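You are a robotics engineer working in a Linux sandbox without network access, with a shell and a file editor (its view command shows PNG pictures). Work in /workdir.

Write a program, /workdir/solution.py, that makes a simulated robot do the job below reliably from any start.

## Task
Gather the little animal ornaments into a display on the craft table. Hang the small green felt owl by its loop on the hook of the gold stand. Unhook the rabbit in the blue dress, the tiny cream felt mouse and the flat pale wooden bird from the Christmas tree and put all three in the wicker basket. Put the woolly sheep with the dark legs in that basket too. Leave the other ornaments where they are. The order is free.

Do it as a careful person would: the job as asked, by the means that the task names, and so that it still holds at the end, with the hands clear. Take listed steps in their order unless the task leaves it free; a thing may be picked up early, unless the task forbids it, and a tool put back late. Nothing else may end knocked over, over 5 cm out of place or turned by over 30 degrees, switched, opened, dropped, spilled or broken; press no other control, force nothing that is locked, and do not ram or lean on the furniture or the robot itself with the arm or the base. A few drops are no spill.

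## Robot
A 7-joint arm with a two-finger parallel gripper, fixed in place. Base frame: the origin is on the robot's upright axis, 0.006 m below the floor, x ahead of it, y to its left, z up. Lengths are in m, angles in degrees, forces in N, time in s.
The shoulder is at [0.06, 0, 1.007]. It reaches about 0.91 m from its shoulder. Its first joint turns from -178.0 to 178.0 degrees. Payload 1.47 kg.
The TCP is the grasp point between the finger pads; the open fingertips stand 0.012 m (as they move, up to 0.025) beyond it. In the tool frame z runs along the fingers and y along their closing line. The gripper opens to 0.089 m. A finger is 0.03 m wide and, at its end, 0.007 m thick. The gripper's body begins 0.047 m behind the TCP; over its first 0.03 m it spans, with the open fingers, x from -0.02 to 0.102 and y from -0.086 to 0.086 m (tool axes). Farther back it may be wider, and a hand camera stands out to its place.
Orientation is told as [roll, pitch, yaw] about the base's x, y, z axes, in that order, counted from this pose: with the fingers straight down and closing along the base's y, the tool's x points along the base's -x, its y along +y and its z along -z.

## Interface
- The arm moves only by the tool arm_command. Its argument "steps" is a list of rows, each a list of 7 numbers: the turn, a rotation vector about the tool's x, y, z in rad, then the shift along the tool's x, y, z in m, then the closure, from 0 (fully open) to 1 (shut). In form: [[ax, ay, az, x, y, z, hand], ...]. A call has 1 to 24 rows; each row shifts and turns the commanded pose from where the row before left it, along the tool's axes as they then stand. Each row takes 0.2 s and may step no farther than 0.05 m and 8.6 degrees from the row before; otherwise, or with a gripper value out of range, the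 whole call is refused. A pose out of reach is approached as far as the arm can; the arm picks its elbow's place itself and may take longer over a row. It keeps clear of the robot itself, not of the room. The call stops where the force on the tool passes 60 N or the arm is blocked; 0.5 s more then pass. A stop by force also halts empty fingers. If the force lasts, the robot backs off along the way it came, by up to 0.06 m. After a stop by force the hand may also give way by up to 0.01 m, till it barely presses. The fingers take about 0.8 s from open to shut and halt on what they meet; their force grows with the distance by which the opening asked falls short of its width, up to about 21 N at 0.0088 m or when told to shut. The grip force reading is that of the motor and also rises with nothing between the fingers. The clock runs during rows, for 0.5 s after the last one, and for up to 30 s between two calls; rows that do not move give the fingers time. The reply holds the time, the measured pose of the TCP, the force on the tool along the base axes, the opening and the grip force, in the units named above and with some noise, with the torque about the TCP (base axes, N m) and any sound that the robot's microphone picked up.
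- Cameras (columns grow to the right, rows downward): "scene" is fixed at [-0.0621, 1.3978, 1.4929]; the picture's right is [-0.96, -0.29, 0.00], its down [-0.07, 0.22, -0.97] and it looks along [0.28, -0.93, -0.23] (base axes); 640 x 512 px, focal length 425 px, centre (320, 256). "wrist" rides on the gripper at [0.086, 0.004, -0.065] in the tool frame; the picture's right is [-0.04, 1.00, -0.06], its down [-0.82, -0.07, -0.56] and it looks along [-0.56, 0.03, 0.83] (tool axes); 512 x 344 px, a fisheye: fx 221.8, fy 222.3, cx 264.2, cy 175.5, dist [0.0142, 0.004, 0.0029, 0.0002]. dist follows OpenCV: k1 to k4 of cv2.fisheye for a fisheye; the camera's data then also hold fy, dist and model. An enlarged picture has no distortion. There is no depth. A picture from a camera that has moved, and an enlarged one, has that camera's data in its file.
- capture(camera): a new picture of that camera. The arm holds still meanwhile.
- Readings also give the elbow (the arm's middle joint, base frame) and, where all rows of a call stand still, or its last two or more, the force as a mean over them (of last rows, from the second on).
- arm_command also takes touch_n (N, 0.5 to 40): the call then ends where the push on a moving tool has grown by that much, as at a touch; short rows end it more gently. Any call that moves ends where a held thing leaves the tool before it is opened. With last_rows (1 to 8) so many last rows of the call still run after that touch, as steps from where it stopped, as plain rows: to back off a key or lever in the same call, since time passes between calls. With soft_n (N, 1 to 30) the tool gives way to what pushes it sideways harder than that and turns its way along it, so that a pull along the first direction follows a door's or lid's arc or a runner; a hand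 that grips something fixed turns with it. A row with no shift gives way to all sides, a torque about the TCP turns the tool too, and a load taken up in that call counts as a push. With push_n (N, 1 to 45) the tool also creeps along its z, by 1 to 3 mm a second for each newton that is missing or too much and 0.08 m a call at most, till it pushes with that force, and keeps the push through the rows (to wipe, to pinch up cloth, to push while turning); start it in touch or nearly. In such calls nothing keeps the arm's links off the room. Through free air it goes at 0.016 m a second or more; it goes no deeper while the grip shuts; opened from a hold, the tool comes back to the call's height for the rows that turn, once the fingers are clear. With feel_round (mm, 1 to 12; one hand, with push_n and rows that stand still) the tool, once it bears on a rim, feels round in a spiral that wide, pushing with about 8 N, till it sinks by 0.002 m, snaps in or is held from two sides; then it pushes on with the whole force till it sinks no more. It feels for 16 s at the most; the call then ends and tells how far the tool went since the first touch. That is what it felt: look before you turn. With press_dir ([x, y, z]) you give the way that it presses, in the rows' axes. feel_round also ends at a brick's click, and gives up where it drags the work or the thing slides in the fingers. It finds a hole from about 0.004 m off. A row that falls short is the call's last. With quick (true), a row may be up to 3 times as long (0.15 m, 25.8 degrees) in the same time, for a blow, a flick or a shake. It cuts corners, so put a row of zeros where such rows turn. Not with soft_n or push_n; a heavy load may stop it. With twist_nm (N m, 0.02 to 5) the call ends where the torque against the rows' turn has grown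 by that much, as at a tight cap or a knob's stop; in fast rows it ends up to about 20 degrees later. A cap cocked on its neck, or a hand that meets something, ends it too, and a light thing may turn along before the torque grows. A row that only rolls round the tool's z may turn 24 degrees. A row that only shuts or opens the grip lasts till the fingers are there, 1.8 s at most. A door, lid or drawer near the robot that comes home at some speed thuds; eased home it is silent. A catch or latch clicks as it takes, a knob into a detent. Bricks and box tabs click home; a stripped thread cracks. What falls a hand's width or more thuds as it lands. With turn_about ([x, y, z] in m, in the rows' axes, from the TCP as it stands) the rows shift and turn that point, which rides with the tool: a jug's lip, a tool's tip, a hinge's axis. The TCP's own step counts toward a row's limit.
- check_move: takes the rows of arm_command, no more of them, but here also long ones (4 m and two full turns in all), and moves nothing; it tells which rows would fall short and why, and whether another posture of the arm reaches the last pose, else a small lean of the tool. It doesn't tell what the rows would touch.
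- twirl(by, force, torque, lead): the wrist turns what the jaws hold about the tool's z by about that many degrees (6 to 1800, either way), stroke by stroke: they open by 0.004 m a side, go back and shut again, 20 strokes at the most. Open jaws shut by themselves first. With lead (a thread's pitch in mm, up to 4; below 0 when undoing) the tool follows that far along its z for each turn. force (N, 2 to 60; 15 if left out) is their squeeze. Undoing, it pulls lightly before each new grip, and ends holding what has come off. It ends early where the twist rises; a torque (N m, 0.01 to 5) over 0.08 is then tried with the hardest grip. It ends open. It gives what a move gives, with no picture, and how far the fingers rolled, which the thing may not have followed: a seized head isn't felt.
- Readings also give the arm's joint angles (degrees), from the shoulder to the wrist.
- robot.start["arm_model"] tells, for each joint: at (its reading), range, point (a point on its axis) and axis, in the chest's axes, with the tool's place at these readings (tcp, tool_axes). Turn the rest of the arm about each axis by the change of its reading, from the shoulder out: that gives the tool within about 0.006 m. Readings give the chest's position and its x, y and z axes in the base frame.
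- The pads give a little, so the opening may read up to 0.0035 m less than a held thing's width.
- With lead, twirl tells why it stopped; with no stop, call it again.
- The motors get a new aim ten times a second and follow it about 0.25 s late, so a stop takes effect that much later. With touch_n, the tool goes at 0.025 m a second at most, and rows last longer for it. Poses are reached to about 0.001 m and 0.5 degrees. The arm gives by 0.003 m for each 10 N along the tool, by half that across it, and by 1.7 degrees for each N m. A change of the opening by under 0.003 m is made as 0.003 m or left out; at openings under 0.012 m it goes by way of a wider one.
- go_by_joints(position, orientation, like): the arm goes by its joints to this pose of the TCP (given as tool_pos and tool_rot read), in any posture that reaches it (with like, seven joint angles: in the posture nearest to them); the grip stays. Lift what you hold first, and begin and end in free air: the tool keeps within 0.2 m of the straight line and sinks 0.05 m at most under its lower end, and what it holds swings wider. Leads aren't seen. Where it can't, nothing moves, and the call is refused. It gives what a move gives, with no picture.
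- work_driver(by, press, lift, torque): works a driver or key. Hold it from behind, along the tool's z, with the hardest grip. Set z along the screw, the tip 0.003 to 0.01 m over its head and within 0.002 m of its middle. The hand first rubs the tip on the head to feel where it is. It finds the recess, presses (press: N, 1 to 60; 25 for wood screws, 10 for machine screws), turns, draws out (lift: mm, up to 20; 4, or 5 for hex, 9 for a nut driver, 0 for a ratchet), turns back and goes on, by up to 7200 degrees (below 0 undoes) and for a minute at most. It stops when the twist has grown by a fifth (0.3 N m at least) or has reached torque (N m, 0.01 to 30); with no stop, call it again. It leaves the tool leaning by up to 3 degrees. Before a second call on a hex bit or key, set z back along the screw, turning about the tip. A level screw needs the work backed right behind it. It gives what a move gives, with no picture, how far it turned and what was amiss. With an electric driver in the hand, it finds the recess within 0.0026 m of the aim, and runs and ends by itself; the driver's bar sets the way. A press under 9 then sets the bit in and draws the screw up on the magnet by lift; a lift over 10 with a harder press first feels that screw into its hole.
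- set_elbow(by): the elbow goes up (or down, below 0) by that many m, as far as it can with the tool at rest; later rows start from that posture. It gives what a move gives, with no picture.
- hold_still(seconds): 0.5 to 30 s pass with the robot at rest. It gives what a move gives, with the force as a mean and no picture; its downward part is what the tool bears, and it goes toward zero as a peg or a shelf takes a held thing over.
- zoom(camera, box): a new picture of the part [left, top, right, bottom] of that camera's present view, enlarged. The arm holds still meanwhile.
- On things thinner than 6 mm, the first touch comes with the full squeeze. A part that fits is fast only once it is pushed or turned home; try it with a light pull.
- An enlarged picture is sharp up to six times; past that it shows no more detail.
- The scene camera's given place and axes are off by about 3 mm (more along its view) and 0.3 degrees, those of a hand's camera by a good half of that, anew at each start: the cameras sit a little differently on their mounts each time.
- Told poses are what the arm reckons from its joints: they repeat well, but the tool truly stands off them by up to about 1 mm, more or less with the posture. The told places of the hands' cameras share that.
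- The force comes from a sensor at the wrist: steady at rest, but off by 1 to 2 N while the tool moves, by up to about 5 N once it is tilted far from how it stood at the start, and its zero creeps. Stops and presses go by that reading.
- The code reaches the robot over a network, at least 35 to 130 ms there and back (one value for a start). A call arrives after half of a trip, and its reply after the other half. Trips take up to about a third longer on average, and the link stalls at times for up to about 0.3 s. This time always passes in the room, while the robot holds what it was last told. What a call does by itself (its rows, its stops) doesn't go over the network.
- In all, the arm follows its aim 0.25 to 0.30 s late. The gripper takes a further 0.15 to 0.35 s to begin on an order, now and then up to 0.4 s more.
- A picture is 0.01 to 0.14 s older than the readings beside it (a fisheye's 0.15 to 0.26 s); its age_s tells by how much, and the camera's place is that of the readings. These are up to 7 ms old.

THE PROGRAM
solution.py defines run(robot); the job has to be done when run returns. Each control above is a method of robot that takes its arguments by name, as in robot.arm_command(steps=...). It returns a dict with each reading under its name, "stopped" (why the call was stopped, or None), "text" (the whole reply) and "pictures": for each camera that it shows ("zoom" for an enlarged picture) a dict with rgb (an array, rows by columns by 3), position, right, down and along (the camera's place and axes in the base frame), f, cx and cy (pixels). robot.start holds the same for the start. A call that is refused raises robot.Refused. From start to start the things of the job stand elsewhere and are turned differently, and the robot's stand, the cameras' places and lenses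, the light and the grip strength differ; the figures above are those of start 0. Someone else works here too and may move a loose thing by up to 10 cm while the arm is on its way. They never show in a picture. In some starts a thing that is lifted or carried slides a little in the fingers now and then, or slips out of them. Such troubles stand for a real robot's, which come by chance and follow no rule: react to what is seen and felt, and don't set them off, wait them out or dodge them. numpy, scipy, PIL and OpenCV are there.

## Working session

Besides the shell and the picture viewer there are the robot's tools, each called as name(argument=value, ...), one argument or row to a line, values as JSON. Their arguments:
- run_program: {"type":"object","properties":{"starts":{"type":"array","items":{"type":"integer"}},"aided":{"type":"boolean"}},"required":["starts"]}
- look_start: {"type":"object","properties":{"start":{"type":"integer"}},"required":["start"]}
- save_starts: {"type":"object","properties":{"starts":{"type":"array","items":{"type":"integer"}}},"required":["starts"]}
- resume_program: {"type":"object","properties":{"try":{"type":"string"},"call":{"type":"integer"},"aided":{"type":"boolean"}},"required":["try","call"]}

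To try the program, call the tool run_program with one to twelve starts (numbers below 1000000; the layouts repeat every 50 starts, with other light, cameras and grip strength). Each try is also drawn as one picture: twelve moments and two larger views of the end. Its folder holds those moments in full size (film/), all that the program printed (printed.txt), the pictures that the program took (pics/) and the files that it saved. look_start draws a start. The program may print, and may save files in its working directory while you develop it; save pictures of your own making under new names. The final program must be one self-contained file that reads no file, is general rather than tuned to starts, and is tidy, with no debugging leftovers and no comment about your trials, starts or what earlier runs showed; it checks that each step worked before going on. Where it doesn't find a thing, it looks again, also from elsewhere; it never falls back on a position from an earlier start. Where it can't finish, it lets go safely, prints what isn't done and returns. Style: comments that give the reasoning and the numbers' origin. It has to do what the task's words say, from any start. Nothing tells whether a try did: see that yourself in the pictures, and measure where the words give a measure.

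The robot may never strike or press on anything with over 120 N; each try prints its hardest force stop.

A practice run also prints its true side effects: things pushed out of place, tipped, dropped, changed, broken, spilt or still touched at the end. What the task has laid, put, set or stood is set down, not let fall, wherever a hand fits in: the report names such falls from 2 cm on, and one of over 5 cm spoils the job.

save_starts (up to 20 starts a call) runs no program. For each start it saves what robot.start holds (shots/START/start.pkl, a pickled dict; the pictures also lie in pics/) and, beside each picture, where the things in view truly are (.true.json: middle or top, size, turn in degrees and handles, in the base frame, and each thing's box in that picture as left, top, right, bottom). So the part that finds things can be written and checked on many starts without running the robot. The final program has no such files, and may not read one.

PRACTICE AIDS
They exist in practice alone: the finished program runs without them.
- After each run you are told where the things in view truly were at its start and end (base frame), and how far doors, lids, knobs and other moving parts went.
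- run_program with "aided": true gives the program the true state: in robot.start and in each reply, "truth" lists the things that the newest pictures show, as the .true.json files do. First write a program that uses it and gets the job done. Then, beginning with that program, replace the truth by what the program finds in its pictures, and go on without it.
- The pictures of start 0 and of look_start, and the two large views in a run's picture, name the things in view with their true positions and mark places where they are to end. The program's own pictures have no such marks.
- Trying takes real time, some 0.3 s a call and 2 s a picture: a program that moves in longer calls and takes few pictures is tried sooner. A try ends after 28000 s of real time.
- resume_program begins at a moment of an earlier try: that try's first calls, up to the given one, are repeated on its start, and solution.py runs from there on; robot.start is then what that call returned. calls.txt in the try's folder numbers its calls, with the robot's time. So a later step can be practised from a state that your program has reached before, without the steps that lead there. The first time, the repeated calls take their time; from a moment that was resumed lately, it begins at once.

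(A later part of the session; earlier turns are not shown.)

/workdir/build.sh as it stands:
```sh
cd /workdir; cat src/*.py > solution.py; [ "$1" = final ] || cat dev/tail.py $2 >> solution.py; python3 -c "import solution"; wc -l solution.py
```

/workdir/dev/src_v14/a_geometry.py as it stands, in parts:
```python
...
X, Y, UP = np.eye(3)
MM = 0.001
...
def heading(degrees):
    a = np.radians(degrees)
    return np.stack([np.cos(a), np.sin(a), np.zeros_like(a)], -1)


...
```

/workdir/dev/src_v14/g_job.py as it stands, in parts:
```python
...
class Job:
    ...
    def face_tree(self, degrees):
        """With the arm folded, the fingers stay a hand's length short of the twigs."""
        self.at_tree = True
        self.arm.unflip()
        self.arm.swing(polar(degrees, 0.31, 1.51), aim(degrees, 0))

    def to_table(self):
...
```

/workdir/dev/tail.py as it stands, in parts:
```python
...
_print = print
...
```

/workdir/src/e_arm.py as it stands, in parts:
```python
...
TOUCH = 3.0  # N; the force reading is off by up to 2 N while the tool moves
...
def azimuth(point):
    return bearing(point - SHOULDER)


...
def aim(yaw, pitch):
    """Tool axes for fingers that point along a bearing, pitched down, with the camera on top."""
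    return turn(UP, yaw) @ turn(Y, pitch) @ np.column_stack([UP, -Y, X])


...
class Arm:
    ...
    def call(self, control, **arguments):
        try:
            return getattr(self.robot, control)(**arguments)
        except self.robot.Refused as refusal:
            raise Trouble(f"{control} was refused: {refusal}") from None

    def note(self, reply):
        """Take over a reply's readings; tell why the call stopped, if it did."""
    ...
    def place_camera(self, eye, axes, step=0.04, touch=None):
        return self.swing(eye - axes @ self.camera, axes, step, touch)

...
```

```bash
cd /workdir; cat dev/tail.py; echo ------; cat dev/x13.py; echo ------; cat dev/x16.py; echo -----; cat dev/lg.sh dev/ed.py; cat src/f_room.py
```

```text
# ---- development only ----
import sys as _sys, pickle as _pickle, traceback as _tb
np.set_printoptions(precision=3, suppress=True, linewidth=200)
_T = {}
_NAMES = dict(owl='felt owl ornament', sheep='felt sheep ornament', basket='wicker basket', foot='ornament display stand', mouse='felt mouse ornament', rabbit='felt rabbit ornament', bird='wooden bird ornament')
class _Spy:
    def __init__(s, robot):
        s.r = robot; s.start = robot.start; s.Refused = robot.Refused; s.n = 0; s.see(robot.start)
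    def see(s, r):
        t = r.get('truth')
        if r.get('tool_pos') is not None: s.last = r
        for x in (t['things'] if isinstance(t, dict) else t or []): _T[x['name']] = x
    def __getattr__(s, name):
        def call(**kw):
            s.n += 1
            st = [f for f in _tb.extract_stack() if f.name not in ('call', 'wait', 'back_out', 'let_go', 'follow', 'move', 'feel', 'creep', '_creep', 'swing', 'grip', 'picture', 'close_up', 'place_camera', '<lambda>', '<dictcomp>', '<listcomp>')][-1]
            r = getattr(s.r, name)(**kw); s.see(r)
            if name in ('capture', 'zoom'):
                pic = r['pictures']['zoom' if name == 'zoom' else kw['camera']]
                _pickle.dump(dict(pic=pic, truth=_T, p=s.last['tool_pos'], rot=s.last['tool_rot'], gap=s.last['finger_gap']), open(f"{s.n:03d}_{st.name}_{kw['camera'][0]}.pkl", 'wb'))
            else:
                extra = [l for l in r['text'].split('\n') if l.split(':')[0] not in ('t', 'tool_pos', 'tool_rot', 'ft_force', 'ft_torque', 'finger_gap', 'grip_force', 'joint angles', 'elbow', 'chest position', 'chest axes', 'mean force', "joints allow a turn about the tool's z of")]
                _log(s.n, f'{st.name}:{st.lineno}', 't%.0f' % r['t'], np.array(r['tool_pos']), np.array(r['joint angles']).round().astype(int), np.array(r['ft_force']).round(1), r['finger_gap'], r['grip_force'], *[e.replace('the force on the tool changed by as much as was asked', 'TOUCH') for e in extra])
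            return r
        return call
def _log(*a): _print(*a, file=_LOG)
_print = print
def print(*a):
    _log('PRINT', *a)
    if len(a) == 1: _print(str(a[0])[:150])
def _watch(cls):
    init = cls.__init__
    def wrapped(self, *a, **k):
        init(self, *a, **k)
        if not any(f.name.endswith('_candidates') for f in _tb.extract_stack()): _show(self)
    cls.__init__ = wrapped
def _show(f, tag=''): _log('   FIT', type(f).__name__, tag, *[f'{k}={round(float(v), 2) if isinstance(v, (float, np.floating)) else v}' for k, v in (f._asdict() if hasattr(f, '_asdict') else vars(f)).items() if np.size(v) <= 3 and not isinstance(v, list)])
for _n in ('Hanging', 'Stand'):
    if _n in globals(): _watch(globals()[_n])
def _cands(fn):
    def wrapped_candidates(*a, **k):
        c = fn(*a, **k)
        for f in c[:2]: _show(f, f'{a[1] if isinstance(a[1], str) else "far"}/{len(a[0])}')
        return c
    return wrapped_candidates
lying_candidates = _cands(lying_candidates); hanging_candidates = _cands(hanging_candidates)
def _fits(fn):
    def wrapped(*a, **k):
        c = fn(*a, **k)
        if not any(f.name.endswith('_candidates') for f in _tb.extract_stack()):
            _show(*((c[0], f'fit:{a[1]}/{len(a[0])}') if isinstance(c, list) else (c, _tb.extract_stack()[-2].name)))
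        return c
    return wrapped
fit_lying = _fits(fit_lying); fit_loop = _fits(fit_loop)
_run = run
def run(robot):
    global _LOG
    _LOG = open('log.txt', 'w', buffering=1)
    try: _run(_Spy(robot))
    except Exception: _log(_tb.format_exc()); _print(_tb.format_exc()[-300:])
------

_st = Hook.steady; _N = []
def _steady(self, place, wrist, short):
    _N.append('%.0f' % (1e3 * place)); _st(self, place, wrist, short)
Hook.steady = _steady
_r0 = _run
def _run(robot):
    _r0(robot); _print('steadied', len(_N), *_N[:12])
------

def _run(robot):
    job = Job(robot); job.table_end = azimuth(np.array([0.779, -0.017, 0])) - 8
    job.survey_table(); _print(job.attempt('owl'))
-----
sed -e 's/; the commanded pose now lies.*//' -e 's/stopped in row/row/' -e 's/  */ /g' /workdir/runs/$1/log.txt | grep -v '^ [ F]*\(File\|~\|self\|\^\)'
def sub(f,*pairs):
    p='/workdir/src/'+f+'.py';s=open(p).read()
    for a,b in zip(pairs[::2],pairs[1::2]):
        assert s.count(a)==1,(s.count(a),a)
        s=s.replace(a,b)
    open(p,'w').write(s)


# ----------------------------------------------------------------------------
# Room for the hand
# ----------------------------------------------------------------------------

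BASKET_FLOOR, BASKET_RIM = 8 * MM, 0.10  # over the table
BASE_HALVES, RIM_HALVES = np.array([[0.112, 0.075], [0.137, 0.1]])  # its outer half length and half width
CLEARANCE = 8 * MM  # about twice the error of the basket's measured place


class Animal(NamedTuple):
    """All in mm, as measured on the things."""
    grip: float  # how far from the knot the pads take it
    width: float  # between the pads, unsqueezed
    span: float  # at its widest, as it lies on the table
    area: float  # what it hides of the basket's floor from above, in square mm
    balls: list  # its shape, as (place along its length from the knot, radius), from feet to loop


ANIMALS = {
    "sheep": Animal(20, 50, 50, 1250, [(-42, 15), (-20, 22), (15, 15)]),
    "mouse": Animal(25, 18, 25, 450, [(-25, 10), (-5, 7), (17, 15)]),
    "bird": Animal(14, 10, 60, 500, [(-19, 22), (17, 16)]),
    "rabbit": Animal(31, 30, 30, 2500, [(-118, 10), (-88, 21), (-63, 17), (-33, 12), (-13, 9), (17, 16)]),
    "owl": Animal(26, 30, 30, 1100, [(-28, 22), (17, 16)]),
}


def hand_outline(gap):
    """Corners of the fingers, knuckles, body and camera in the tool's frame."""
    knuckles = 0.055 + 0.35 * gap
    return np.vstack([grid([-0.015, 0.015], [-gap / 2 - 0.008, gap / 2 + 0.008], [fingertips(gap)]),
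                      grid([-0.02, 0.02], [-knuckles, 0, knuckles], [-0.03, -0.055, -0.077]),
                      grid([-0.04, 0.04], [-0.06, 0, 0.06], [-0.07]),
                      grid([0.05, 0.075, 0.102], [-0.035, 0.035], [-0.047, -0.077])])


def hand_depth(axes, gap):
    """How far the hand reaches down under the TCP."""
    return -(axes[..., 2, :] @ hand_outline(gap).T).min(-1)


def outside_box(points, halves, corner=0.025):
    """The level distance from a box with rounded corners; negative inside it."""
    beyond = np.abs(points[..., :2]) - halves + corner
    return np.linalg.norm(beyond.clip(0), axis=-1) + beyond.max(-1).clip(None, 0) - corner


def room_in_basket(points):
    """How far points (in the basket's frame) are from its sloping wall, taken a few percent small."""
    halves = [0.095, 0.060] + np.clip(points[..., 2:] / BASKET_RIM, 0, 1) * [0.022, 0.020]
    return np.maximum(-outside_box(points, halves), points[..., 2] - BASKET_RIM)


def room_around_basket(points):
    """The same from outside. The wall is at its widest 15 mm under the top of the plaited rim."""
    halves = BASE_HALVES + ramp(points[..., 2:], 0, BASKET_RIM - 0.015) * (RIM_HALVES - BASE_HALVES)
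    return np.maximum(outside_box(points, halves), points[..., 2] - BASKET_RIM)


def basket_frame(basket, table):
    return level(basket.middle) + table * UP, turn(UP, basket.yaw)


def beside_basket(point, basket):
    """How far a point lies outside the basket's rim, and the way that leads away from the wall."""
    points = (point + MM * np.eye(4, 3, -1) - basket.middle) @ turn(UP, basket.yaw)
    gaps = outside_box(points, RIM_HALVES, corner=0.06)
    return gaps[0], (gaps[1:] - gaps[0]) / MM


def way_up(place, hand, basket):
    """The steepest way up from the table that leads the hand and an animal in it past the basket's leaning wall."""
    ways = UP + np.outer(np.arange(0, 0.41, 0.1), beside_basket(place, basket)[1])
    points = np.vstack([hand, place + 0.035 * heading(np.arange(0.0, 360, 45))])
    swept = points + ways[:, None, None] * np.arange(0.02, BASKET_RIM, 0.01)[:, None, None]
    origin, R = basket_frame(basket, place[2])
    return ways[np.argmax(np.minimum(room_around_basket((swept - origin) @ R).min((1, 2)), CLEARANCE))]


class Grip(NamedTuple):
    position: np.ndarray  # of the TCP, with the fingertips on the table
    axes: np.ndarray
    room: float  # what basket, stand and reach leave it; negative if it does not fit
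    way_up: np.ndarray  # to free air, for each metre of rise


def table_grip(place, yaws, gap, basket, foot):
    """A grip at a place on the table, as near as it can be to straight down and to one of {yaw: its cost}."""
    rows = grid(list(yaws), np.arange(-45, 46, 15), np.arange(-40, 41, 10), np.arange(-14, 15, 7))
    axes = aim(rows[:, 0] + rows[:, 1], 90 + rows[:, 2]) @ turn(X, rows[:, 3])
    places = place + hand_depth(axes, gap)[:, None] * UP
    hand = placed(hand_outline(gap), places, axes)
    origin, R = basket_frame(basket, place[2])
    wrists = level(places - 0.25 * axes[..., 2] - foot.middle)
    room = np.min([room_around_basket((hand - origin) @ R).min(1),
                   np.linalg.norm(level(hand - foot.middle), axis=-1).min(1) - 0.055,  # the stand's foot
                   np.linalg.norm(wrists, axis=-1) - 0.14,  # its hook
                   wrists @ heading(azimuth(foot.middle) + 90) + 0.11,  # the twigs beyond the table's end
                   REACH + 0.012 - stretch(places + 0.05 * UP, axes)], 0)
    rolled = np.abs(roll(place, axes))
    cost = ([yaws[wanted] for wanted in rows[:, 0]] + np.abs(rows[:, 1:]) @ [0.2, 0.1, 0.3]
            + np.where(rolled < ROLL, 0.01 * rolled, np.inf))
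    best = np.argmax((np.minimum(room, CLEARANCE) + 10 * np.minimum(room, 0)) / MM - cost)
    return Grip(places[best], axes[best], room[best], way_up(place, hand[best], basket))


def free_spots(basket, table, taken, balls, gap):
    """Three unlike tool poses that lay a thing on the basket's floor, clear of the wall and of what is taken."""
    rows = grid(np.arange(-0.07, 0.071, 0.01), np.arange(-0.04, 0.041, 0.01), [0, 90, 180, 270], [0, 12, 24])
    rolled = np.abs(wrap(basket.yaw + rows[:, 2] - azimuth(basket.middle)))
    axes = aim(rows[:, 2], 90 - rows[:, 3])
    places = level(rows[:, :3]) + (BASKET_FLOOR + hand_depth(axes, gap))[:, None] * UP
    offsets, radii = balls.T
    middles = placed(np.outer(offsets, X) + [0, 0, 0.008], places, axes)
    origin, R = basket_frame(basket, table)
    room = np.min([room_in_basket(placed(hand_outline(gap), places, axes)).min(1),
                   (room_in_basket(middles) - radii).min(1) + 4 * MM,
                   REACH + 0.012 - stretch(origin + places @ R.T + BASKET_RIM * UP, R @ axes)], 0)
    covered = np.linalg.norm(middles[:, :, None, :2] - taken[:, :2], axis=-1) < radii[:, None] + 8 * MM
    # Room for the hand comes first. Small things go outward, to leave the middle to the long rabbit.
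    merit = (np.minimum(room, 0.012) / MM - 0.15 * covered.any(1).sum(1) - 0.005 * rows[:, 3]**2
             + np.abs(middles[:, :-1, :2].mean(1)) @ [40, 30] - np.where(rolled < ROLL, 0.004 * rolled, np.inf))
    chosen = best_apart(np.hstack([places, middles[:, 0]]), merit, 0.04, 3)
    return [(origin + R @ places[i], R @ axes[i]) for i in chosen]


def taken_floor(view, basket, table):
    """The points of the basket's floor (in its frame) where something brighter and greyer than wicker lies."""
    points = grid(np.arange(-0.11, 0.111, 5 * MM), np.arange(-0.07, 0.071, 5 * MM), [BASKET_FLOOR + 0.01])
    origin, R = basket_frame(basket, table)
    pale = view.sample(view.tones(1.5) @ [1, -1, -2], origin + points @ R.T)
    return points[pale > np.median(pale) + 0.45]  # the weave varies by half as much


def bareness(views, place):
    """The share of bare wood within 6 cm of a place on the table, the nearer parts counting more."""
    offsets = grid(*[np.arange(-0.06, 0.061, 5 * MM)] * 2, [0])
    bare = np.max([view.sample(view.wood, place + offsets) for view in views], 0)
    return np.average(bare, weights=ramp(np.linalg.norm(offsets, axis=1), 0.06, 0))


def bare_spot(view, table, foot):
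    """The place with the most bare wood around it, within easy reach and two hand's widths from the stand."""
    places = table_places(table, 0.01)
    bare = view.sample(blur(view.wood, 2), places) > 0.8
    spots = places[bare & (radial(places) < 0.68) & (np.linalg.norm(places - foot.middle, axis=1) > 0.2)]
    if not len(spots):
        raise Trouble("no bare spot was seen on the table")
    return spots[np.argmax(KDTree(places[~bare]).query(spots)[0])]
```

```bash
cd /workdir; sh dev/lg.sh 115_start47 | cut -c1-200 | sed -n 1,60p
```

```text
3 unwind:1218 t1 [0.344 0.082 1.227] [ 74 -35 -31 97 -19 113 -120] [ 0.6 0.3 -0.1] 0.0887 0.0
4 unwind:1219 t4 [0.382 0.27 1.219] [ 60 -4 -19 79 -1 105 -29] [ 0.4 -0.3 0.5] 0.0887 0.0
5 to_table:1244 t6 [0.381 0.27 1.22 ] [ 59 -4 -17 79 -1 105 1] [ 0.1 -0.4 0.1] 0.0887 0.1
6 untwist:855 t7 [0.382 0.27 1.22 ] [ 44 -4 -4 79 0 105 0] [0.2 0. 0.1] 0.0887 0.2
7 get_bearings:1260 t8 [0.382 0.27 1.22 ] [ 41 -30 0 115 0 66 0] [ 0.5 -0.1 0.3] 0.0887 0.1
 FIT Lying foot/1 likeness=0.8 middle=[ 0.61 -0.074 0.756] yaw=207.07 origin=[ 0.61 -0.074 0.756]
 FIT Lying foot/1 likeness=0.53 middle=[0.399 0.191 0.756] yaw=311.47 origin=[0.399 0.191 0.756]
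9 to_table:1244 t10 [0.475 0.068 1.22 ] [ 26 -4 -16 78 -1 105 0] [ 0.4 0. -0.4] 0.0887 0.0
10 untwist:855 t12 [0.475 0.068 1.22 ] [ 11 -4 -2 78 0 105 0] [ 0.2 -0.5 0.5] 0.0887 0.1
11 survey_table:1276 t13 [0.488 0.193 1.25 ] [ 18 -19 5 101 3 68 -2] [ 0.2 -0.7 -0.2] 0.0887 0.2
13 survey_table:1276 t15 [0.4 0.087 1.149] [ 11 -48 2 137 2 60 -2] [ 0.5 -0.5 0.5] 0.0887 0.0
15 survey_table:1276 t17 [ 0.531 -0.005 1.25 ] [ 4 -19 -4 101 -1 69 1] [ 0.4 -0.4 0.3] 0.0887 0.1
17 survey_table:1276 t20 [ 0.404 -0.065 1.15 ] [ -3 -48 -5 137 -6 61 6] [ 0.4 -0.1 0.3] 0.0887 0.1
 FIT Lying basket/4 likeness=0.63 middle=[0.34 0.291 0.857] yaw=95.19 origin=[0.34 0.291 0.857]
 FIT Lying basket/4 likeness=0.62 middle=[0.339 0.287 0.857] yaw=92.51 origin=[0.339 0.287 0.857]
 FIT Lying foot/4 likeness=0.86 middle=[ 0.601 -0.073 0.781] yaw=486.48 origin=[ 0.601 -0.073 0.781]
 FIT Lying foot/4 likeness=0.79 middle=[ 0.614 -0.074 0.775] yaw=243.58 origin=[ 0.614 -0.074 0.775]
19 look_at_basket:1332 t30 [0.295 0.284 1.022] [ 39 -29 -5 141 33 65 -30] [ 0.7 -0.1 0.4] 0.0887 0.1
 FIT Lying basket/1 likeness=0.73 middle=[0.341 0.293 0.849] yaw=273.52 origin=[0.341 0.293 0.849]
 FIT Lying basket/1 likeness=0.7 middle=[0.338 0.298 0.849] yaw=87.72 origin=[0.338 0.298 0.849]
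 FIT Lying sheep/4 likeness=0.7 middle=[ 0.297 -0.07 0.783] yaw=268.6 origin=[ 0.294 -0.09 0.783]
 FIT Lying sheep/4 likeness=0.48 middle=[ 0.418 -0.038 0.779] yaw=172.73 origin=[ 0.398 -0.033 0.779]
21 look_at_animal:1304 t35 [0.259 0.007 0.912] [ -6 -90 18 181 15 72 11] [0.5 0.4 0.2] 0.0887 0.1
23 look_at_animal:1304 t36 [ 0.258 -0.003 0.913] [-13 -93 21 181 21 74 3] [0.5 0. 0. ] 0.0887 0.0 out of reach, approached as far as the arm can: row 1 (row 1: the arm would meet the robot's body; sho
PRINT The sheep: the arm fell short of a pose.
24 to_table:1244 t38 [0.474 0.067 1.22 ] [-14 -4 21 79 2 105 -1] [0.4 0.4 0. ] 0.0887 0.1
25 untwist:855 t40 [0.475 0.068 1.22 ] [ 7 -4 2 79 0 105 0] [ 0.3 -0.2 0.3] 0.0887 0.1
26 to_table:1244 t40 [0.474 0.068 1.22 ] [ 7 -4 2 79 0 105 0] [ 0.1 -0.3 0.3] 0.0887 0.1
27 untwist:855 t41 [0.474 0.068 1.22 ] [ 7 -4 2 79 0 105 0] [ 0.2 -0.3 0.4] 0.0887 0.1
28 survey_table:1276 t43 [0.396 0.328 1.25 ] [ 21 -20 17 101 9 69 -6] [ 0.6 -0.5 0.7] 0.0887 0.1
30 survey_table:1276 t45 [0.35 0.197 1.149] [ 22 -48 8 137 10 61 -9] [0.6 0.3 0. ] 0.0887 0.0
32 survey_table:1276 t47 [0.503 0.155 1.25 ] [ 12 -20 6 101 3 68 -2] [-0.2 0. 0.4] 0.0887 0.0
34 survey_table:1276 t50 [0.406 0.057 1.151] [ 7 -47 1 136 1 61 -1] [ 0.1 -0.2 0.3] 0.0887 0.0
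 FIT Lying basket/4 likeness=0.73 middle=[0.339 0.293 0.861] yaw=454.0 origin=[0.339 0.293 0.861]
 FIT Lying basket/4 likeness=0.65 middle=[0.335 0.304 0.841] yaw=274.42 origin=[0.335 0.304 0.841]
 FIT Lying foot/4 likeness=0.86 middle=[ 0.605 -0.068 0.781] yaw=136.32 origin=[ 0.605 -0.068 0.781]
 FIT Lying foot/4 likeness=0.8 middle=[ 0.595 -0.067 0.778] yaw=183.29 origin=[ 0.595 -0.067 0.778]
36 look_at_basket:1332 t56 [0.296 0.286 1.022] [ 38 -28 -5 141 34 64 -31] [ 0.5 -0.5 -0.3] 0.0887 0.1
 FIT Lying basket/1 likeness=0.72 middle=[0.34 0.296 0.849] yaw=271.69 origin=[0.34 0.296 0.849]
 FIT Lying basket/1 likeness=0.51 middle=[0.305 0.331 0.849] yaw=3.03 origin=[0.305 0.331 0.849]
 FIT Lying sheep/4 likeness=0.7 middle=[ 0.297 -0.069 0.783] yaw=267.5 origin=[ 0.293 -0.089 0.783]
 FIT Lying sheep/4 likeness=0.47 middle=[ 0.418 -0.039 0.782] yaw=170.11 origin=[ 0.399 -0.033 0.782]
38 look_at_animal:1304 t61 [0.257 0.007 0.914] [ -4 -91 16 181 13 72 13] [0.9 0.8 0.3] 0.0887 0.1
40 look_at_animal:1304 t62 [ 0.256 -0.005 0.914] [-13 -94 21 181 20 75 3] [0.4 0.4 0.4] 0.0887 0.1 out of reach, approached as far as the arm can: row 1 (row 1: the arm would meet the robot's body; sh
PRINT The sheep: the arm fell short of a pose.
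41 to_table:1244 t64 [0.475 0.067 1.22 ] [-13 -4 21 79 2 105 -1] [0.4 0.5 0. ] 0.0887 0.1
42 untwist:855 t65 [0.474 0.068 1.221] [ 3 -4 6 78 0 105 0] [0.3 0.1 0.6] 0.0887 0.1
43 to_table:1244 t66 [0.475 0.067 1.219] [ 3 -4 6 79 0 105 -1] [0.1 0.2 0.1] 0.0887 0.0
44 untwist:855 t67 [0.475 0.068 1.22 ] [ 3 -4 6 78 0 105 0] [ 0.2 -0.1 0.2] 0.0887 0.0
45 survey_table:1276 t68 [0.458 0.25 1.25 ] [ 18 -20 10 101 5 69 -4] [ 0.6 -0.7 0.5] 0.0887 0.1
47 survey_table:1276 t70 [0.384 0.133 1.148] [ 15 -48 4 137 6 60 -5] [ 0.4 -0.4 0.1] 0.0887 0.1
49 survey_table:1276 t72 [0.526 0.062 1.251] [ 6 -19 1 100 0 69 0] [ 0.3 -0.4 0.1] 0.0887 0.1
51 survey_table:1276 t74 [ 0.41 -0.017 1.149] [ 1 -48 -2 137 -3 61 2] [ 0.3 -0.3 0.3] 0.0887 0.0
 FIT Lying basket/4 likeness=0.7 middle=[0.342 0.291 0.856] yaw=94.0 origin=[0.342 0.291 0.856]
 FIT Lying basket/4 likeness=0.7 middle=[0.342 0.29 0.859] yaw=94.75 origin=[0.342 0.29 0.859]
 FIT Lying foot/4 likeness=0.86 middle=[ 0.6 -0.07 0.783] yaw=128.7 origin=[ 0.6 -0.07 0.783]
 FIT Lying foot/4 likeness=0.54 middle=[0.388 0.215 0.786] yaw=115.97 origin=[0.388 0.215 0.786]
53 look_at_basket:1332 t82 [0.299 0.283 1.023] [ 38 -28 -6 140 34 64 -31] [ 0.4 -0.2 0.2] 0.0887 0.2
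 FIT Lying basket/1 likeness=0.72 middle=[0.341 0.294 0.849] yaw=271.68 origin=[0.341 0.294 0.849]
 FIT Lying basket/1 likeness=0.68 middle=[0.34 0.305 0.849] yaw=90.66 origin=[0.34 0.305 0.849]
```

```bash
cd /workdir; sh dev/lg.sh 115_start47 | cut -c1-220 | awk '/^19[0-9] /{f=1} f{print} /^30[0-9] /{exit}'
```

```text
190 lay_in_basket:1470 t306 [0.343 0.324 0.799] [ 42 21 0 118 17 61 -152] [ 0.1 -0.4 -0.1] 0.0228 0.0
191 lay_in_basket:1470 t307 [0.343 0.324 0.799] [ 42 21 0 118 17 61 -152] [ 0.1 -0.3 0. ] 0.0289 0.0
192 lay_in_basket:1476 t309 [0.342 0.323 0.897] [ 41 11 1 114 15 74 -149] [-0.1 -0.7 0.2] 0.0289 0.1
193 lay_in_basket:1476 t311 [0.342 0.324 0.946] [ 40 8 1 109 14 82 -148] [ 0.1 -0.3 -0.1] 0.0289 0.0
194 lay_in_basket:1477 t312 [0.342 0.324 0.946] [ 40 8 1 109 14 82 -148] [ 0. -0.1 -0.3] 0.0 16.1
195 look_at_basket:1332 t315 [0.321 0.304 0.983] [ 41 2 0 112 14 86 -76] [ 0. -0.4 -0.1] 0.0884 0.0
196 look_at_basket:1332 t317 [0.301 0.286 1.02 ] [ 36 -27 -3 140 35 65 -32] [-0.3 0.4 -0.4] 0.0884 0.0
 FIT Lying basket/1 likeness=0.69 middle=[0.34 0.296 0.847] yaw=271.41 origin=[0.34 0.296 0.847]
 FIT Lying basket/1 likeness=0.6 middle=[0.339 0.315 0.847] yaw=272.21 origin=[0.339 0.315 0.847]
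 FIT Hanging bird/4 kind=bird knot=[ 0.219 -0.58 1.586] plate_yaw=347.95 loop_yaw=153.66 body=0.52 loop=0.38
 FIT Hanging bird/4 kind=bird knot=[ 0.199 -0.552 1.584] plate_yaw=17.42 loop_yaw=20.04 body=0.54 loop=0.24
198 to_table:1244 t332 [0.475 0.07 1.222] [ 18 -3 -8 78 -1 105 1] [-0.4 0. 0.6] 0.0884 0.1
199 untwist:855 t333 [0.475 0.068 1.22 ] [ 18 -4 -8 78 -1 105 0] [0. 0. 0.1] 0.0884 0.0
200 pass_gate:1227 t336 [ 0.406 -0.097 1.5 ] [ 5 -46 -8 109 -26 39 17] [0.3 0.2 0.3] 0.0884 0.0
201 face_tree:1233 t338 [ 0.162 -0.294 1.51 ] [-20 -60 -12 115 -67 49 42] [ 0.2 -0.5 0.4] 0.0884 0.1
203 face_tree:1233 t339 [ 0.157 -0.293 1.51 ] [-19 -61 -12 114 -68 51 42] [ 0.3 -0.6 0.7] 0.0884 0.0
205 face_tree:1233 t340 [ 0.157 -0.295 1.51 ] [-19 -60 -12 114 -68 51 42] [ 0.3 -0.1 0.7] 0.0884 0.1
207 survey_tree:1523 t341 [ 0.153 -0.274 1.48 ] [-19 -62 -6 118 -72 63 49] [0.1 0. 0.8] 0.0884 0.0
209 survey_tree:1523 t342 [ 0.098 -0.294 1.44 ] [-14 -79 -15 129 -74 54 39] [ 0.1 -0.1 0.4] 0.0884 0.0
211 survey_tree:1523 t343 [ 0.037 -0.313 1.49 ] [ -5 -76 -17 109 -60 63 19] [-0.1 0. 0.7] 0.0884 0.0
213 survey_tree:1523 t344 [-0.008 -0.329 1.45 ] [ 0 -91 -20 115 -61 60 10] [-0.4 -0.5 0.9] 0.0884 0.0
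 FIT Hanging bird/4 kind=bird knot=[ 0.089 -0.518 1.386] plate_yaw=167.1 loop_yaw=119.97 body=0.63 loop=0.4
 FIT Hanging bird/4 kind=bird knot=[ 0.215 -0.576 1.588] plate_yaw=337.19 loop_yaw=133.91 body=0.55 loop=0.6
215 face_tree:1233 t357 [ 0.078 -0.31 1.51 ] [-20 -63 -12 114 -78 61 46] [0.1 0.4 0.7] 0.0884 0.1
216 look_at_hanging:1537 t362 [ 0.091 -0.353 1.411] [-22 -69 -18 132 -90 56 59] [ 0.2 -0.1 0.8] 0.0884 0.2 stops so far: 1 row 15: the arm was blocked (arm near the robot's body); the commanded pose is now the measured o
PRINT The bird: row 15: the arm was blocked (arm near the robot's body); the commanded pose is now the measured one.
217 to_table:1237 t365 [ 0.078 -0.309 1.511] [-20 -63 -12 114 -79 62 46] [ 0.5 -0.3 0.5] 0.0884 0.1 stops so far: 1
218 face_tree:1233 t366 [ 0.078 -0.31 1.509] [-20 -63 -12 114 -79 62 46] [0.4 0. 0.8] 0.0884 0.1 stops so far: 1
219 pass_gate:1227 t369 [ 0.406 -0.097 1.501] [ 26 -49 -14 107 -48 48 30] [ 0.5 -0.2 0.8] 0.0884 0.1 stops so far: 1
220 to_table:1244 t372 [0.474 0.068 1.22 ] [ 40 -5 -28 79 -2 105 2] [0.3 0.1 0.3] 0.0884 0.0 stops so far: 1
221 untwist:855 t373 [0.475 0.068 1.22 ] [ 16 -4 -6 78 -1 105 0] [ 0.4 -0.2 0.1] 0.0884 0.1 stops so far: 1
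222 to_table:1244 t374 [0.475 0.068 1.22 ] [ 16 -4 -6 78 -1 105 1] [ 0.4 -0.1 0.5] 0.0884 0.1 stops so far: 1
223 untwist:855 t375 [0.475 0.068 1.22 ] [ 16 -4 -6 78 -1 105 1] [ 0.5 -0.1 0.5] 0.0884 0.1 stops so far: 1
224 pass_gate:1227 t378 [ 0.407 -0.098 1.5 ] [ 2 -46 -7 109 -22 38 15] [ 0.2 -0.2 0.4] 0.0884 0.2 stops so far: 1
225 face_tree:1233 t380 [ 0.163 -0.293 1.508] [-18 -61 -12 115 -67 50 42] [ 0.4 -0.2 0.4] 0.0884 0.1 stops so far: 1
227 face_tree:1233 t381 [ 0.158 -0.294 1.51 ] [-19 -61 -12 115 -68 50 42] [ 0.3 -0.1 0.7] 0.0884 0.1 stops so far: 1
229 face_tree:1233 t382 [ 0.158 -0.294 1.51 ] [-19 -60 -12 114 -67 51 42] [ 0.6 -0.4 0.4] 0.0884 0.1 stops so far: 1
231 survey_tree:1523 t383 [ 0.152 -0.276 1.55 ] [-20 -52 -6 102 -67 65 43] [ 0.5 -0.3 0.6] 0.0884 0.1 stops so far: 1
233 survey_tree:1523 t384 [ 0.094 -0.293 1.51 ] [-14 -69 -14 114 -68 55 35] [-0.1 -0.4 0.8] 0.0884 0.1 stops so far: 1
235 survey_tree:1523 t385 [ 0.038 -0.312 1.56 ] [ -4 -64 -16 92 -56 66 14] [0.9 0.3 0.3] 0.0884 0.1 stops so far: 1
237 survey_tree:1523 t386 [-0.01 -0.329 1.52 ] [ 1 -78 -19 100 -57 62 8] [-0.2 -0.4 1. ] 0.0884 0.0 stops so far: 1
 FIT Hanging bird/4 kind=bird knot=[ 0.209 -0.565 1.587] plate_yaw=333.88 loop_yaw=89.91 body=0.6 loop=0.42
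 FIT Hanging bird/4 kind=bird knot=[ 0.222 -0.582 1.584] plate_yaw=-7.31 loop_yaw=129.67 body=0.5 loop=0.3
239 face_tree:1233 t401 [ 0.139 -0.3 1.51 ] [-17 -61 -12 114 -72 55 44] [-0.3 -0.5 0.6] 0.0884 0.1 stops so far: 1
240 look_at_hanging:1537 t408 [ 0.208 -0.445 1.504] [-12 -39 -30 102 -82 41 55] [-0.2 -0.2 0.6] 0.0884 0.0 stops so far: 1
242 look_at_hanging:1537 t412 [ 0.149 -0.462 1.564] [ 0 -42 -38 88 -69 40 32] [0.3 0. 0.5] 0.0884 0.0 stops so far: 1
244 look_at_hanging:1537 t416 [ 0.09 -0.477 1.503] [ 3 -59 -41 99 -67 37 20] [-0.3 -0.4 0.6] 0.0884 0.2 stops so far: 1
 FIT Hanging kind=bird knot=[ 0.213 -0.57 1.586] plate_yaw=96.17 loop_yaw=120.88 body=0.56 loop=0.81
246 face_tree:1233 t419 [ 0.162 -0.293 1.51 ] [-19 -60 -12 114 -67 50 42] [ 0.2 -0.2 0.7] 0.0884 0.1 stops so far: 1
248 face_tree:1233 t420 [ 0.157 -0.294 1.51 ] [-19 -60 -12 114 -68 50 42] [ 0.1 -0.3 0.5] 0.0884 0.0 stops so far: 1
250 face_tree:1233 t421 [ 0.156 -0.295 1.51 ] [-19 -61 -12 114 -68 50 42] [ 0.2 -0.3 0.6] 0.0884 0.1 stops so far: 1
252 survey_tree:1523 t422 [ 0.151 -0.275 1.52 ] [-19 -57 -6 109 -70 65 46] [ 0.2 -0.2 0.3] 0.0884 0.1 stops so far: 1
254 survey_tree:1523 t424 [ 0.094 -0.294 1.48 ] [-13 -73 -14 120 -72 56 37] [ 0.3 -0.3 0.8] 0.0884 0.0 stops so far: 1
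256 survey_tree:1523 t425 [ 0.037 -0.312 1.53 ] [ -4 -69 -16 100 -59 65 17] [ 0.2 -0.2 0.2] 0.0884 0.0 stops so far: 1
258 survey_tree:1523 t426 [-0.01 -0.329 1.489] [ 1 -84 -19 107 -60 61 9] [-0.3 -0.1 0.6] 0.0884 0.1 stops so far: 1
 FIT Hanging bird/4 kind=bird knot=[ 0.206 -0.556 1.584] plate_yaw=240.08 loop_yaw=139.63 body=0.68 loop=0.25
 FIT Hanging bird/4 kind=bird knot=[ 0.088 -0.516 1.387] plate_yaw=163.31 loop_yaw=128.73 body=0.56 loop=0.47
260 face_tree:1233 t440 [ 0.138 -0.299 1.511] [-15 -62 -12 114 -73 57 44] [-0.4 -0.2 0.6] 0.0884 0.1 stops so far: 1
261 look_at_hanging:1537 t446 [ 0.205 -0.436 1.501] [-10 -41 -29 103 -85 44 56] [-0.1 -0.3 0.4] 0.0884 0.1 stops so far: 1
263 look_at_hanging:1537 t450 [ 0.145 -0.453 1.56 ] [ 1 -45 -36 90 -72 43 33] [ 0.2 -0.2 0.3] 0.0884 0.0 stops so far: 1
265 look_at_hanging:1537 t454 [ 0.087 -0.469 1.5 ] [ 3 -62 -39 100 -70 40 21] [-0.1 -0.2 0.4] 0.0884 0.0 stops so far: 1
 FIT Hanging kind=bird knot=[ 0.212 -0.569 1.586] plate_yaw=97.94 loop_yaw=124.62 body=0.57 loop=0.78
267 face_tree:1233 t456 [ 0.076 -0.309 1.51 ] [-20 -63 -12 114 -78 62 46] [-0.3 -0.7 0.2] 0.0884 0.0 stops so far: 1
268 pass_gate:1227 t459 [ 0.406 -0.096 1.5 ] [ 24 -49 -14 107 -46 47 29] [-0.2 -0.6 1. ] 0.0884 0.0 stops so far: 1
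269 to_table:1244 t462 [0.476 0.068 1.22 ] [ 38 -4 -26 79 -2 105 2] [0. 0.1 0.5] 0.0884 0.1 stops so far: 1
270 untwist:855 t464 [0.474 0.068 1.22 ] [ 22 -4 -11 79 -1 105 1] [-0.1 -0.1 0.6] 0.0884 0.1 stops so far: 1
271 to_table:1244 t464 [0.475 0.068 1.22 ] [ 22 -4 -12 78 -1 105 1] [-0.2 0. -0.2] 0.0884 0.1 stops so far: 1
272 untwist:855 t465 [0.475 0.068 1.22 ] [ 22 -4 -12 78 -1 105 1] [ 0. -0.1 0.4] 0.0884 0.2 stops so far: 1
273 survey_table:1276 t467 [0.487 0.193 1.25 ] [ 28 -20 -2 102 -1 68 1] [-0.2 -0.5 0.4] 0.0884 0.1 stops so far: 1
275 survey_table:1276 t468 [0.399 0.087 1.149] [ 21 -48 -4 137 -5 61 5] [-0.1 0. 0.5] 0.0884 0.0 stops so far: 1
277 survey_table:1276 t470 [ 0.531 -0.006 1.25 ] [ 15 -19 -12 100 -6 69 4] [0.2 0.5 1.1] 0.0884 0.0 stops so far: 1
279 survey_table:1276 t472 [ 0.403 -0.064 1.149] [ 8 -49 -11 137 -14 62 12] [0.3 0. 0.7] 0.0884 0.1 stops so far: 1
 FIT Lying basket/4 likeness=0.63 middle=[0.341 0.29 0.858] yaw=94.31 origin=[0.341 0.29 0.858]
 FIT Lying basket/4 likeness=0.62 middle=[0.342 0.292 0.851] yaw=94.44 origin=[0.342 0.292 0.851]
 FIT Lying foot/4 likeness=0.86 middle=[ 0.6 -0.072 0.784] yaw=303.29 origin=[ 0.6 -0.072 0.784]
 FIT Lying foot/4 likeness=0.48 middle=[0.382 0.206 0.785] yaw=98.1 origin=[0.382 0.206 0.785]
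281 look_at_basket:1332 t479 [0.299 0.283 1.02 ] [ 53 -30 -17 142 27 60 -25] [-0.2 0.5 0.6] 0.0884 0.0 stops so far: 1
 FIT Lying basket/1 likeness=0.68 middle=[0.344 0.297 0.847] yaw=274.29 origin=[0.344 0.297 0.847]
 FIT Lying basket/1 likeness=0.49 middle=[0.307 0.331 0.847] yaw=184.89 origin=[0.307 0.331 0.847]
 FIT Lying bird/4 likeness=0.32 middle=[0.88 0.316 0.758] yaw=-14.58 origin=[0.897 0.311 0.758]
 FIT Lying bird/4 likeness=0.3 middle=[ 0.244 -0.174 0.762] yaw=258.66 origin=[ 0.241 -0.193 0.762]
283 look_at_animal:1304 t484 [0.676 0.305 0.979] [ 47 24 -23 98 11 28 -1] [-0.5 0.8 0.3] 0.0884 0.2 stops so far: 1
285 look_at_animal:1304 t486 [0.714 0.204 0.978] [ 34 23 -18 99 19 28 -17] [-0.2 -0.2 1.2] 0.0884 0.0 stops so far: 1
 FIT Lying bird/2 likeness=0.37 middle=[0.875 0.307 0.764] yaw=-7.3 origin=[0.893 0.304 0.764]
 FIT Lying bird/2 likeness=0.36 middle=[0.767 0.298 0.78 ] yaw=390.27 origin=[0.783 0.307 0.78 ]
 FIT Lying fit:bird/2 likeness=0.37 middle=[0.876 0.31 0.763] yaw=-3.76 origin=[0.895 0.309 0.763]
 FIT Lying fit:owl/2 likeness=0.36 middle=[0.877 0.31 0.77 ] yaw=255.08 origin=[0.87 0.286 0.77 ]
 FIT Lying fit:bird/2 likeness=0.28 middle=[0.879 0.348 0.763] yaw=-3.65 origin=[0.897 0.348 0.763]
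 FIT Lying fit:owl/2 likeness=0.33 middle=[0.885 0.378 0.766] yaw=445.81 origin=[0.887 0.403 0.766]
287 look_at_animal:1304 t491 [ 0.244 -0.088 0.913] [ -5 -86 -13 180 -25 72 41] [ 0.1 -0.1 1. ] 0.0884 0.0 stops so far: 1
289 look_at_animal:1304 t492 [ 0.169 -0.167 0.912] [ -25 -102 -36 179 -42 86 17] [0.6 0.3 0.7] 0.0884 0.1 stops so far: 1
 FIT Lying bird/2 likeness=0.23 middle=[ 0.373 -0.136 0.766] yaw=176.65 origin=[ 0.355 -0.136 0.766]
 FIT Lying bird/2 likeness=0.22 middle=[ 0.205 -0.173 0.755] yaw=0.99 origin=[ 0.224 -0.173 0.755]
 FIT Lying fit:bird/2 likeness=0.23 middle=[ 0.206 -0.171 0.749] yaw=2.48 origin=[ 0.225 -0.17 0.749]
 FIT Lying fit:owl/2 likeness=0.35 middle=[ 0.2 -0.181 0.761] yaw=202.67 origin=[ 0.176 -0.19 0.761]
 FIT Lying fit:bird/2 likeness=0.19 middle=[ 0.283 -0.136 0.759] yaw=119.26 origin=[ 0.274 -0.119 0.759]
 FIT Lying fit:owl/2 likeness=0.25 middle=[ 0.283 -0.143 0.761] yaw=-8.55 origin=[ 0.308 -0.146 0.761]
291 look_at_animal:1304 t498 [0.65 0.164 0.953] [ 138 -24 -118 112 -41 34 31] [0.3 0.2 0.7] 0.0884 0.0 stops so far: 1
292 look_at_animal:1304 t500 [0.663 0.315 0.959] [ 164 -36 -124 94 -50 42 36] [ 0.2 -0.4 0.4] 0.0884 0.1 stops so far: 1
294 look_at_animal:1304 t501 [0.705 0.215 0.961] [ 151 -38 -122 96 -46 39 23] [0.2 0.1 0.7] 0.0884 0.2 stops so far: 1
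 FIT Lying bird/2 likeness=0.36 middle=[0.876 0.306 0.767] yaw=353.5 origin=[0.895 0.303 0.767]
 FIT Lying bird/2 likeness=0.32 middle=[0.783 0.29 0.775] yaw=300.23 origin=[0.793 0.274 0.775]
 FIT Lying fit:bird/2 likeness=0.36 middle=[0.876 0.306 0.768] yaw=-7.38 origin=[0.894 0.304 0.768]
 FIT Lying fit:owl/2 likeness=0.36 middle=[0.878 0.308 0.772] yaw=263.64 origin=[0.875 0.283 0.772]
 FIT Lying fit:bird/2 likeness=0.33 middle=[0.784 0.29 0.776] yaw=300.25 origin=[0.793 0.274 0.776]
 FIT Lying fit:owl/2 likeness=0.38 middle=[0.786 0.298 0.776] yaw=258.67 origin=[0.781 0.273 0.776]
 FIT Lying fit:bird/2 likeness=0.28 middle=[0.877 0.346 0.772] yaw=-3.95 origin=[0.895 0.345 0.772]
 FIT Lying fit:owl/2 likeness=0.28 middle=[0.879 0.352 0.772] yaw=270.89 origin=[0.879 0.327 0.772]
296 to_table:1244 t505 [0.475 0.068 1.221] [ 93 -15 -68 78 -14 107 12] [-0.2 -0.3 1. ] 0.0884 0.0 stops so far: 1
297 untwist:855 t507 [0.475 0.069 1.22 ] [ 13 -4 -3 78 0 105 0] [-0.2 -0.2 0.4] 0.0884 0.0 stops so far: 1
298 survey_table:1276 t510 [0.397 0.328 1.251] [ 24 -20 15 101 9 69 -6] [0. 0.4 0.8] 0.0884 0.1 stops so far: 1
300 survey_table:1276 t512 [0.35 0.198 1.15 ] [ 22 -48 8 137 10 61 -8] [-0.1 0.1 0.6] 0.0884 0.1 stops so far: 1
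```

```bash
cd /workdir; cat > dev/x16.py <<'EOF'

def _run(robot):
    job = Job(robot); arm = job.arm; job.table_end = -16; job.at_tree = True
    knot = np.array([0.089, -0.518, 1.386]); out = azimuth(knot)
    def el():
        _print(np.round(arm.joints), robot.last['elbow'], arm.position)
    el()
    for by in (-0.02, -0.02, -0.02):
        arm.note(arm.call('set_elbow', by=by)); el()
    for aside, up in ((0.04, 0.0), (-0.03, 0.06), (-0.1, 0.0)):
        eye = knot - 0.18 * heading(out) + aside * heading(out + 90) + up * UP
        try:
            arm.place_camera(eye, aim(out - 120 * aside, 0), step=8 * MM, touch=TOUCH)
        except Trouble as t: _print(t)
        el()
    job.face_tree(out); el()
    job.to_table(); el()
EOF
sh build.sh dev dev/x16.py; sh dev/lg.sh 115_start97 | cut -c1-170 | grep -A32 'Hanging bird/4' | head -70
```

```text
1763 solution.py
 FIT Hanging bird/4 kind=bird knot=[ 0.005 -0.75 1.479] plate_yaw=303.34 loop_yaw=135.46 body=0.71 loop=0.03
 FIT Hanging bird/4 kind=bird knot=[ 0.213 -0.576 1.587] plate_yaw=338.56 loop_yaw=138.53 body=0.57 loop=0.54
113 to_table:1244 t189 [0.474 0.066 1.22 ] [ 32 -4 -21 79 -2 105 1] [-0.1 0. -0.2] 0.0888 0.1
114 untwist:855 t190 [0.475 0.068 1.22 ] [ 14 -4 -4 79 0 105 0] [-0.1 -0.2 -0.3] 0.0888 0.0
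115 pass_gate:1227 t193 [ 0.406 -0.098 1.501] [ -4 -46 -5 109 -15 37 10] [1. 0.3 0.3] 0.0888 0.2
116 face_tree:1233 t197 [ 0.037 -0.308 1.51 ] [-19 -65 -11 114 -84 69 47] [ 2.3 1.6 -2.1] 0.0888 0.0
117 look_at_hanging:1537 t205 [ 0.037 -0.487 1.448] [ -11 -54 -37 110 -102 52 59] [ 2.1 1.7 -2.1] 0.0888 0.0
118 look_at_hanging:1537 t207 [ 0.038 -0.522 1.436] [ -7 -52 -43 108 -106 50 61] [ 2. 1.7 -2. ] 0.0888 0.0 row 6: TOUCH
119 look_at_hanging:1538 t212 [ 0.038 -0.308 1.51 ] [-20 -64 -11 114 -84 68 47] [ 2. 1.6 -2.1] 0.0888 0.1
120 face_tree:1233 t213 [ 0.163 -0.292 1.51 ] [ -7 -62 -12 114 -76 59 45] [ 1.8 1.4 -1.2] 0.0888 0.1
122 face_tree:1233 t214 [ 0.16 -0.293 1.511] [ -7 -62 -12 114 -76 59 45] [ 1.8 1.2 -1.4] 0.0888 0.1
124 face_tree:1233 t215 [ 0.161 -0.294 1.51 ] [ -8 -62 -12 114 -76 59 46] [ 2. 1.4 -1.3] 0.0888 0.1
126 survey_tree:1523 t216 [ 0.151 -0.275 1.479] [-13 -63 -6 118 -76 67 51] [ 1.9 1.3 -1.9] 0.0888 0.0
128 survey_tree:1523 t217 [ 0.095 -0.294 1.44 ] [ -8 -81 -14 129 -78 59 41] [ 2. 1.6 -1.6] 0.0888 0.0
130 survey_tree:1523 t218 [ 0.038 -0.314 1.49 ] [ 0 -77 -15 108 -66 67 21] [ 1.5 1. -0.8] 0.0888 0.0
132 survey_tree:1523 t219 [-0.009 -0.329 1.449] [ 4 -92 -18 115 -65 63 12] [ 1.8 0.9 -1.1] 0.0888 0.1
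 FIT Hanging bird/4 kind=bird knot=[ 0.093 -0.522 1.385] plate_yaw=163.13 loop_yaw=128.77 body=0.68 loop=0.54
 FIT Hanging bird/4 kind=bird knot=[ 0.216 -0.581 1.587] plate_yaw=256.72 loop_yaw=95.89 body=0.58 loop=0.49
134 face_tree:1233 t230 [ 0.08 -0.309 1.51 ] [-15 -64 -11 113 -82 66 46] [ 2.3 1.6 -1.9] 0.0888 0.0
135 look_at_hanging:1537 t238 [ 0.11 -0.391 1.342] [ -18 -71 -26 140 -103 57 70] [ 2.1 1.7 -1.9] 0.0888 0.1
136 look_at_hanging:1537 t241 [ 0.118 -0.41 1.3 ] [ -18 -70 -30 144 -111 56 77] [ 2.1 1.8 -2. ] 0.0888 0.1
138 look_at_hanging:1537 t245 [ 0.06 -0.415 1.359] [ -16 -77 -34 134 -101 46 55] [ 2.2 1.7 -1.8] 0.0888 0.0
140 look_at_hanging:1537 t249 [-0.001 -0.418 1.3 ] [-19 -94 -45 140 -96 37 34] [ 1.9 1.2 -1.8] 0.0888 0.0
 FIT Hanging kind=bird knot=[ 0.094 -0.517 1.388] plate_yaw=162.72 loop_yaw=129.08 body=0.78 loop=0.89
142 unhook:1573 t251 [ 0.066 -0.423 1.373] [-11 -79 -37 130 -93 42 43] [ 2.1 1.4 -1.4] 0.0548 0.0
143 unhook:1575 t252 [ 0.066 -0.423 1.373] [-11 -79 -37 130 -93 42 43] [ 2.1 1.4 -1.4] 0.0548 0.0
144 unhook:1577 t258 [ 0.093 -0.509 1.375] [ 1 -70 -47 118 -103 37 48] [ 2. 1.4 -1.6] 0.0548 0.0
145 take:819 t260 [ 0.093 -0.509 1.375] [ 1 -70 -47 118 -103 37 48] [ 1.9 1.3 -1.4] 0.0048 20.1
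146 take:820 t260 [ 0.093 -0.509 1.375] [ 1 -70 -47 118 -103 37 48] [ 2. 1.3 -1.4] 0.0048 20.3
147 unhook:1581 t262 [ 0.092 -0.509 1.387] [ 2 -69 -46 116 -101 38 46] [ 2. 1.4 -1.7] 0.0048 20.1
148 draw:1600 t263 [ 0.088 -0.505 1.387] [ 1 -70 -46 117 -100 38 46] [ 1.9 1.3 -1.7] 0.0048 20.1
149 draw:1600 t264 [ 0.084 -0.5 1.387] [ 0 -70 -45 118 -100 38 45] [ 1.7 1.5 -1.7] 0.0048 20.3
150 draw:1600 t265 [ 0.081 -0.496 1.387] [ -1 -71 -45 118 -99 38 44] [ 2. 1.1 -1.6] 0.0048 19.7
151 draw:1600 t266 [ 0.077 -0.491 1.388] [ -2 -72 -44 119 -98 38 44] [ 2.1 1.3 -1.5] 0.0048 20.1
152 draw:1600 t267 [ 0.073 -0.486 1.387] [ -2 -72 -44 120 -98 38 43] [ 2.2 1.4 -1.5] 0.0048 19.9
153 draw:1600 t268 [ 0.07 -0.481 1.388] [ -3 -73 -43 120 -97 39 43] [ 2.1 1.3 -1.6] 0.0048 20.3
154 draw:1600 t269 [ 0.066 -0.477 1.387] [ -4 -73 -43 121 -96 39 42] [ 2. 1.3 -1.4] 0.0048 19.9
155 draw:1600 t270 [ 0.062 -0.472 1.387] [ -5 -74 -42 121 -95 39 41] [ 2.2 1.2 -1.5] 0.0048 20.4
156 draw:1600 t271 [ 0.057 -0.468 1.388] [ -5 -75 -42 122 -94 39 40] [ 2. 1.3 -1.5] 0.0048 20.3
157 draw:1600 t272 [ 0.055 -0.463 1.387] [ -6 -75 -41 122 -94 39 40] [ 2.1 1.3 -1.6] 0.0048 20.4
158 draw:1600 t273 [ 0.051 -0.458 1.387] [ -7 -76 -40 123 -93 40 39] [ 2.1 1.2 -1.5] 0.0048 20.8
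159 draw:1600 t274 [ 0.047 -0.454 1.387] [ -8 -77 -40 123 -92 40 38] [ 2. 1.4 -1.6] 0.0048 20.7
160 draw:1600 t275 [ 0.043 -0.449 1.387] [ -8 -78 -40 124 -91 40 38] [ 2.1 1.3 -1.6] 0.0048 20.4
161 draw:1600 t276 [ 0.039 -0.444 1.387] [ -9 -78 -39 124 -90 40 37] [ 2.1 1.4 -1.3] 0.0048 20.2
162 draw:1600 t277 [ 0.036 -0.44 1.388] [ -9 -79 -38 125 -90 42 36] [ 2.1 1.3 -1.7] 0.0048 20.4
163 face_tree:1233 t278 [ 0.043 -0.309 1.509] [-19 -64 -11 114 -83 68 47] [ 2.5 2. -2.1] 0.0048 20.3
164 pass_gate:1227 t282 [ 0.406 -0.099 1.499] [ 27 -50 -14 107 -49 48 31] [1.2 0. 0.1] 0.0048 20.1
165 to_table:1244 t286 [0.474 0.069 1.22 ] [ 43 -4 -31 78 -2 105 2] [ 0.2 -0.5 -0.5] 0.0048 20.0
166 untwist:855 t287 [0.475 0.068 1.22 ] [ 8 -4 1 79 0 105 0] [ 0.1 -0.4 -0.3] 0.0048 19.9
167 look_at_basket:1332 t291 [0.287 0.291 1.017] [ 27 -29 6 142 39 66 -34] [ 0. 0. -0.6] 0.0048 20.5
```

resume_program(
  try="115_start47",
  call=215,
)

```text
start 47: the program ran to its end; ended at 391 s after 14 calls; force stops 0; side effects: none; picture: runs/116_start47/film.png
truly, at the start (base frame, m): felt owl ornament middle [0.41, -0.061, 0.772], turned -4.0 degrees; display stand hook top [0.606, -0.03, 1.061], turned 178.0 degrees; wicker basket middle [0.338, 0.292, 0.806], turned 93.0 degrees; felt rabbit ornament middle [0.082, -0.601, 1.589], turned -95.0 degrees; felt mouse ornament middle [0.127, -0.532, 1.517], turned -94.0 degrees; felt sheep ornament middle [0.288, -0.081, 0.771], turned -2.0 degrees
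truly, at the end (base frame, m): felt owl ornament middle [0.41, -0.061, 0.772], turned -4.0 degrees; display stand hook top [0.606, -0.03, 1.061], turned 178.0 degrees; wicker basket middle [0.338, 0.292, 0.806], turned 93.0 degrees; felt rabbit ornament middle [0.082, -0.601, 1.589], turned -95.0 degrees; felt mouse ornament middle [0.312, 0.334, 0.779], turned -116.0 degrees; felt sheep ornament middle [0.378, 0.279, 0.779], turned 100.0 degrees
truly, parts that move: right table drawer slides from 0 (shut) to 320 (open) mm: 0 at the start, 0 to 0 on the way, 0 at the end; green fold-out ornament cover turns from 0 (shut) to 355 (open) degrees: -0 at the start, -0 to -0 on the way, -0 at the end
[-20. -63. -12. 114. -78.  61.  46.] [-0.1661, 0.0729, 1.1862] [ 0.078 -0.31   1.51 ]
[  4. -67.  -9. 114. -94.  82.  47.] [-0.188, -0.0238, 1.1699] [ 0.078 -0.31   1.51 ]
[  35.  -71.   -4.  115. -115.  108.   41.] [-0.151, -0.1499, 1.1531] [ 0.078 -0.31   1.51 ]
[  54.  -72.   -1.  117. -131.  122.   33.] [-0.0938, -0.2121, 1.1483] [ 0.077 -0.31   1.51 ]
[  42. -106.  -24.  151. -141.  111.   45.] [-0.145, -0.2129, 0.974] [ 0.109 -0.401  1.305]
[  40. -105.  -13.  139. -127.  101.   34.] [-0.16, -0.198, 0.979] [ 0.049 -0.405  1.363]
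[   7. -116.  -29.  141. -106.   69.   27.] [-0.218, -0.062, 0.9219] [-0.011 -0.409  1.302]
[  1. -66.  -9. 113. -92.  80.  47.] [-0.187, -0.013, 1.1719] [ 0.077 -0.309  1.51 ]
[ 11.  -4.  -2.  79.  -0. 105.   0.] [0.0921, 0.0052, 1.303] [0.474 0.065 1.22 ]
```

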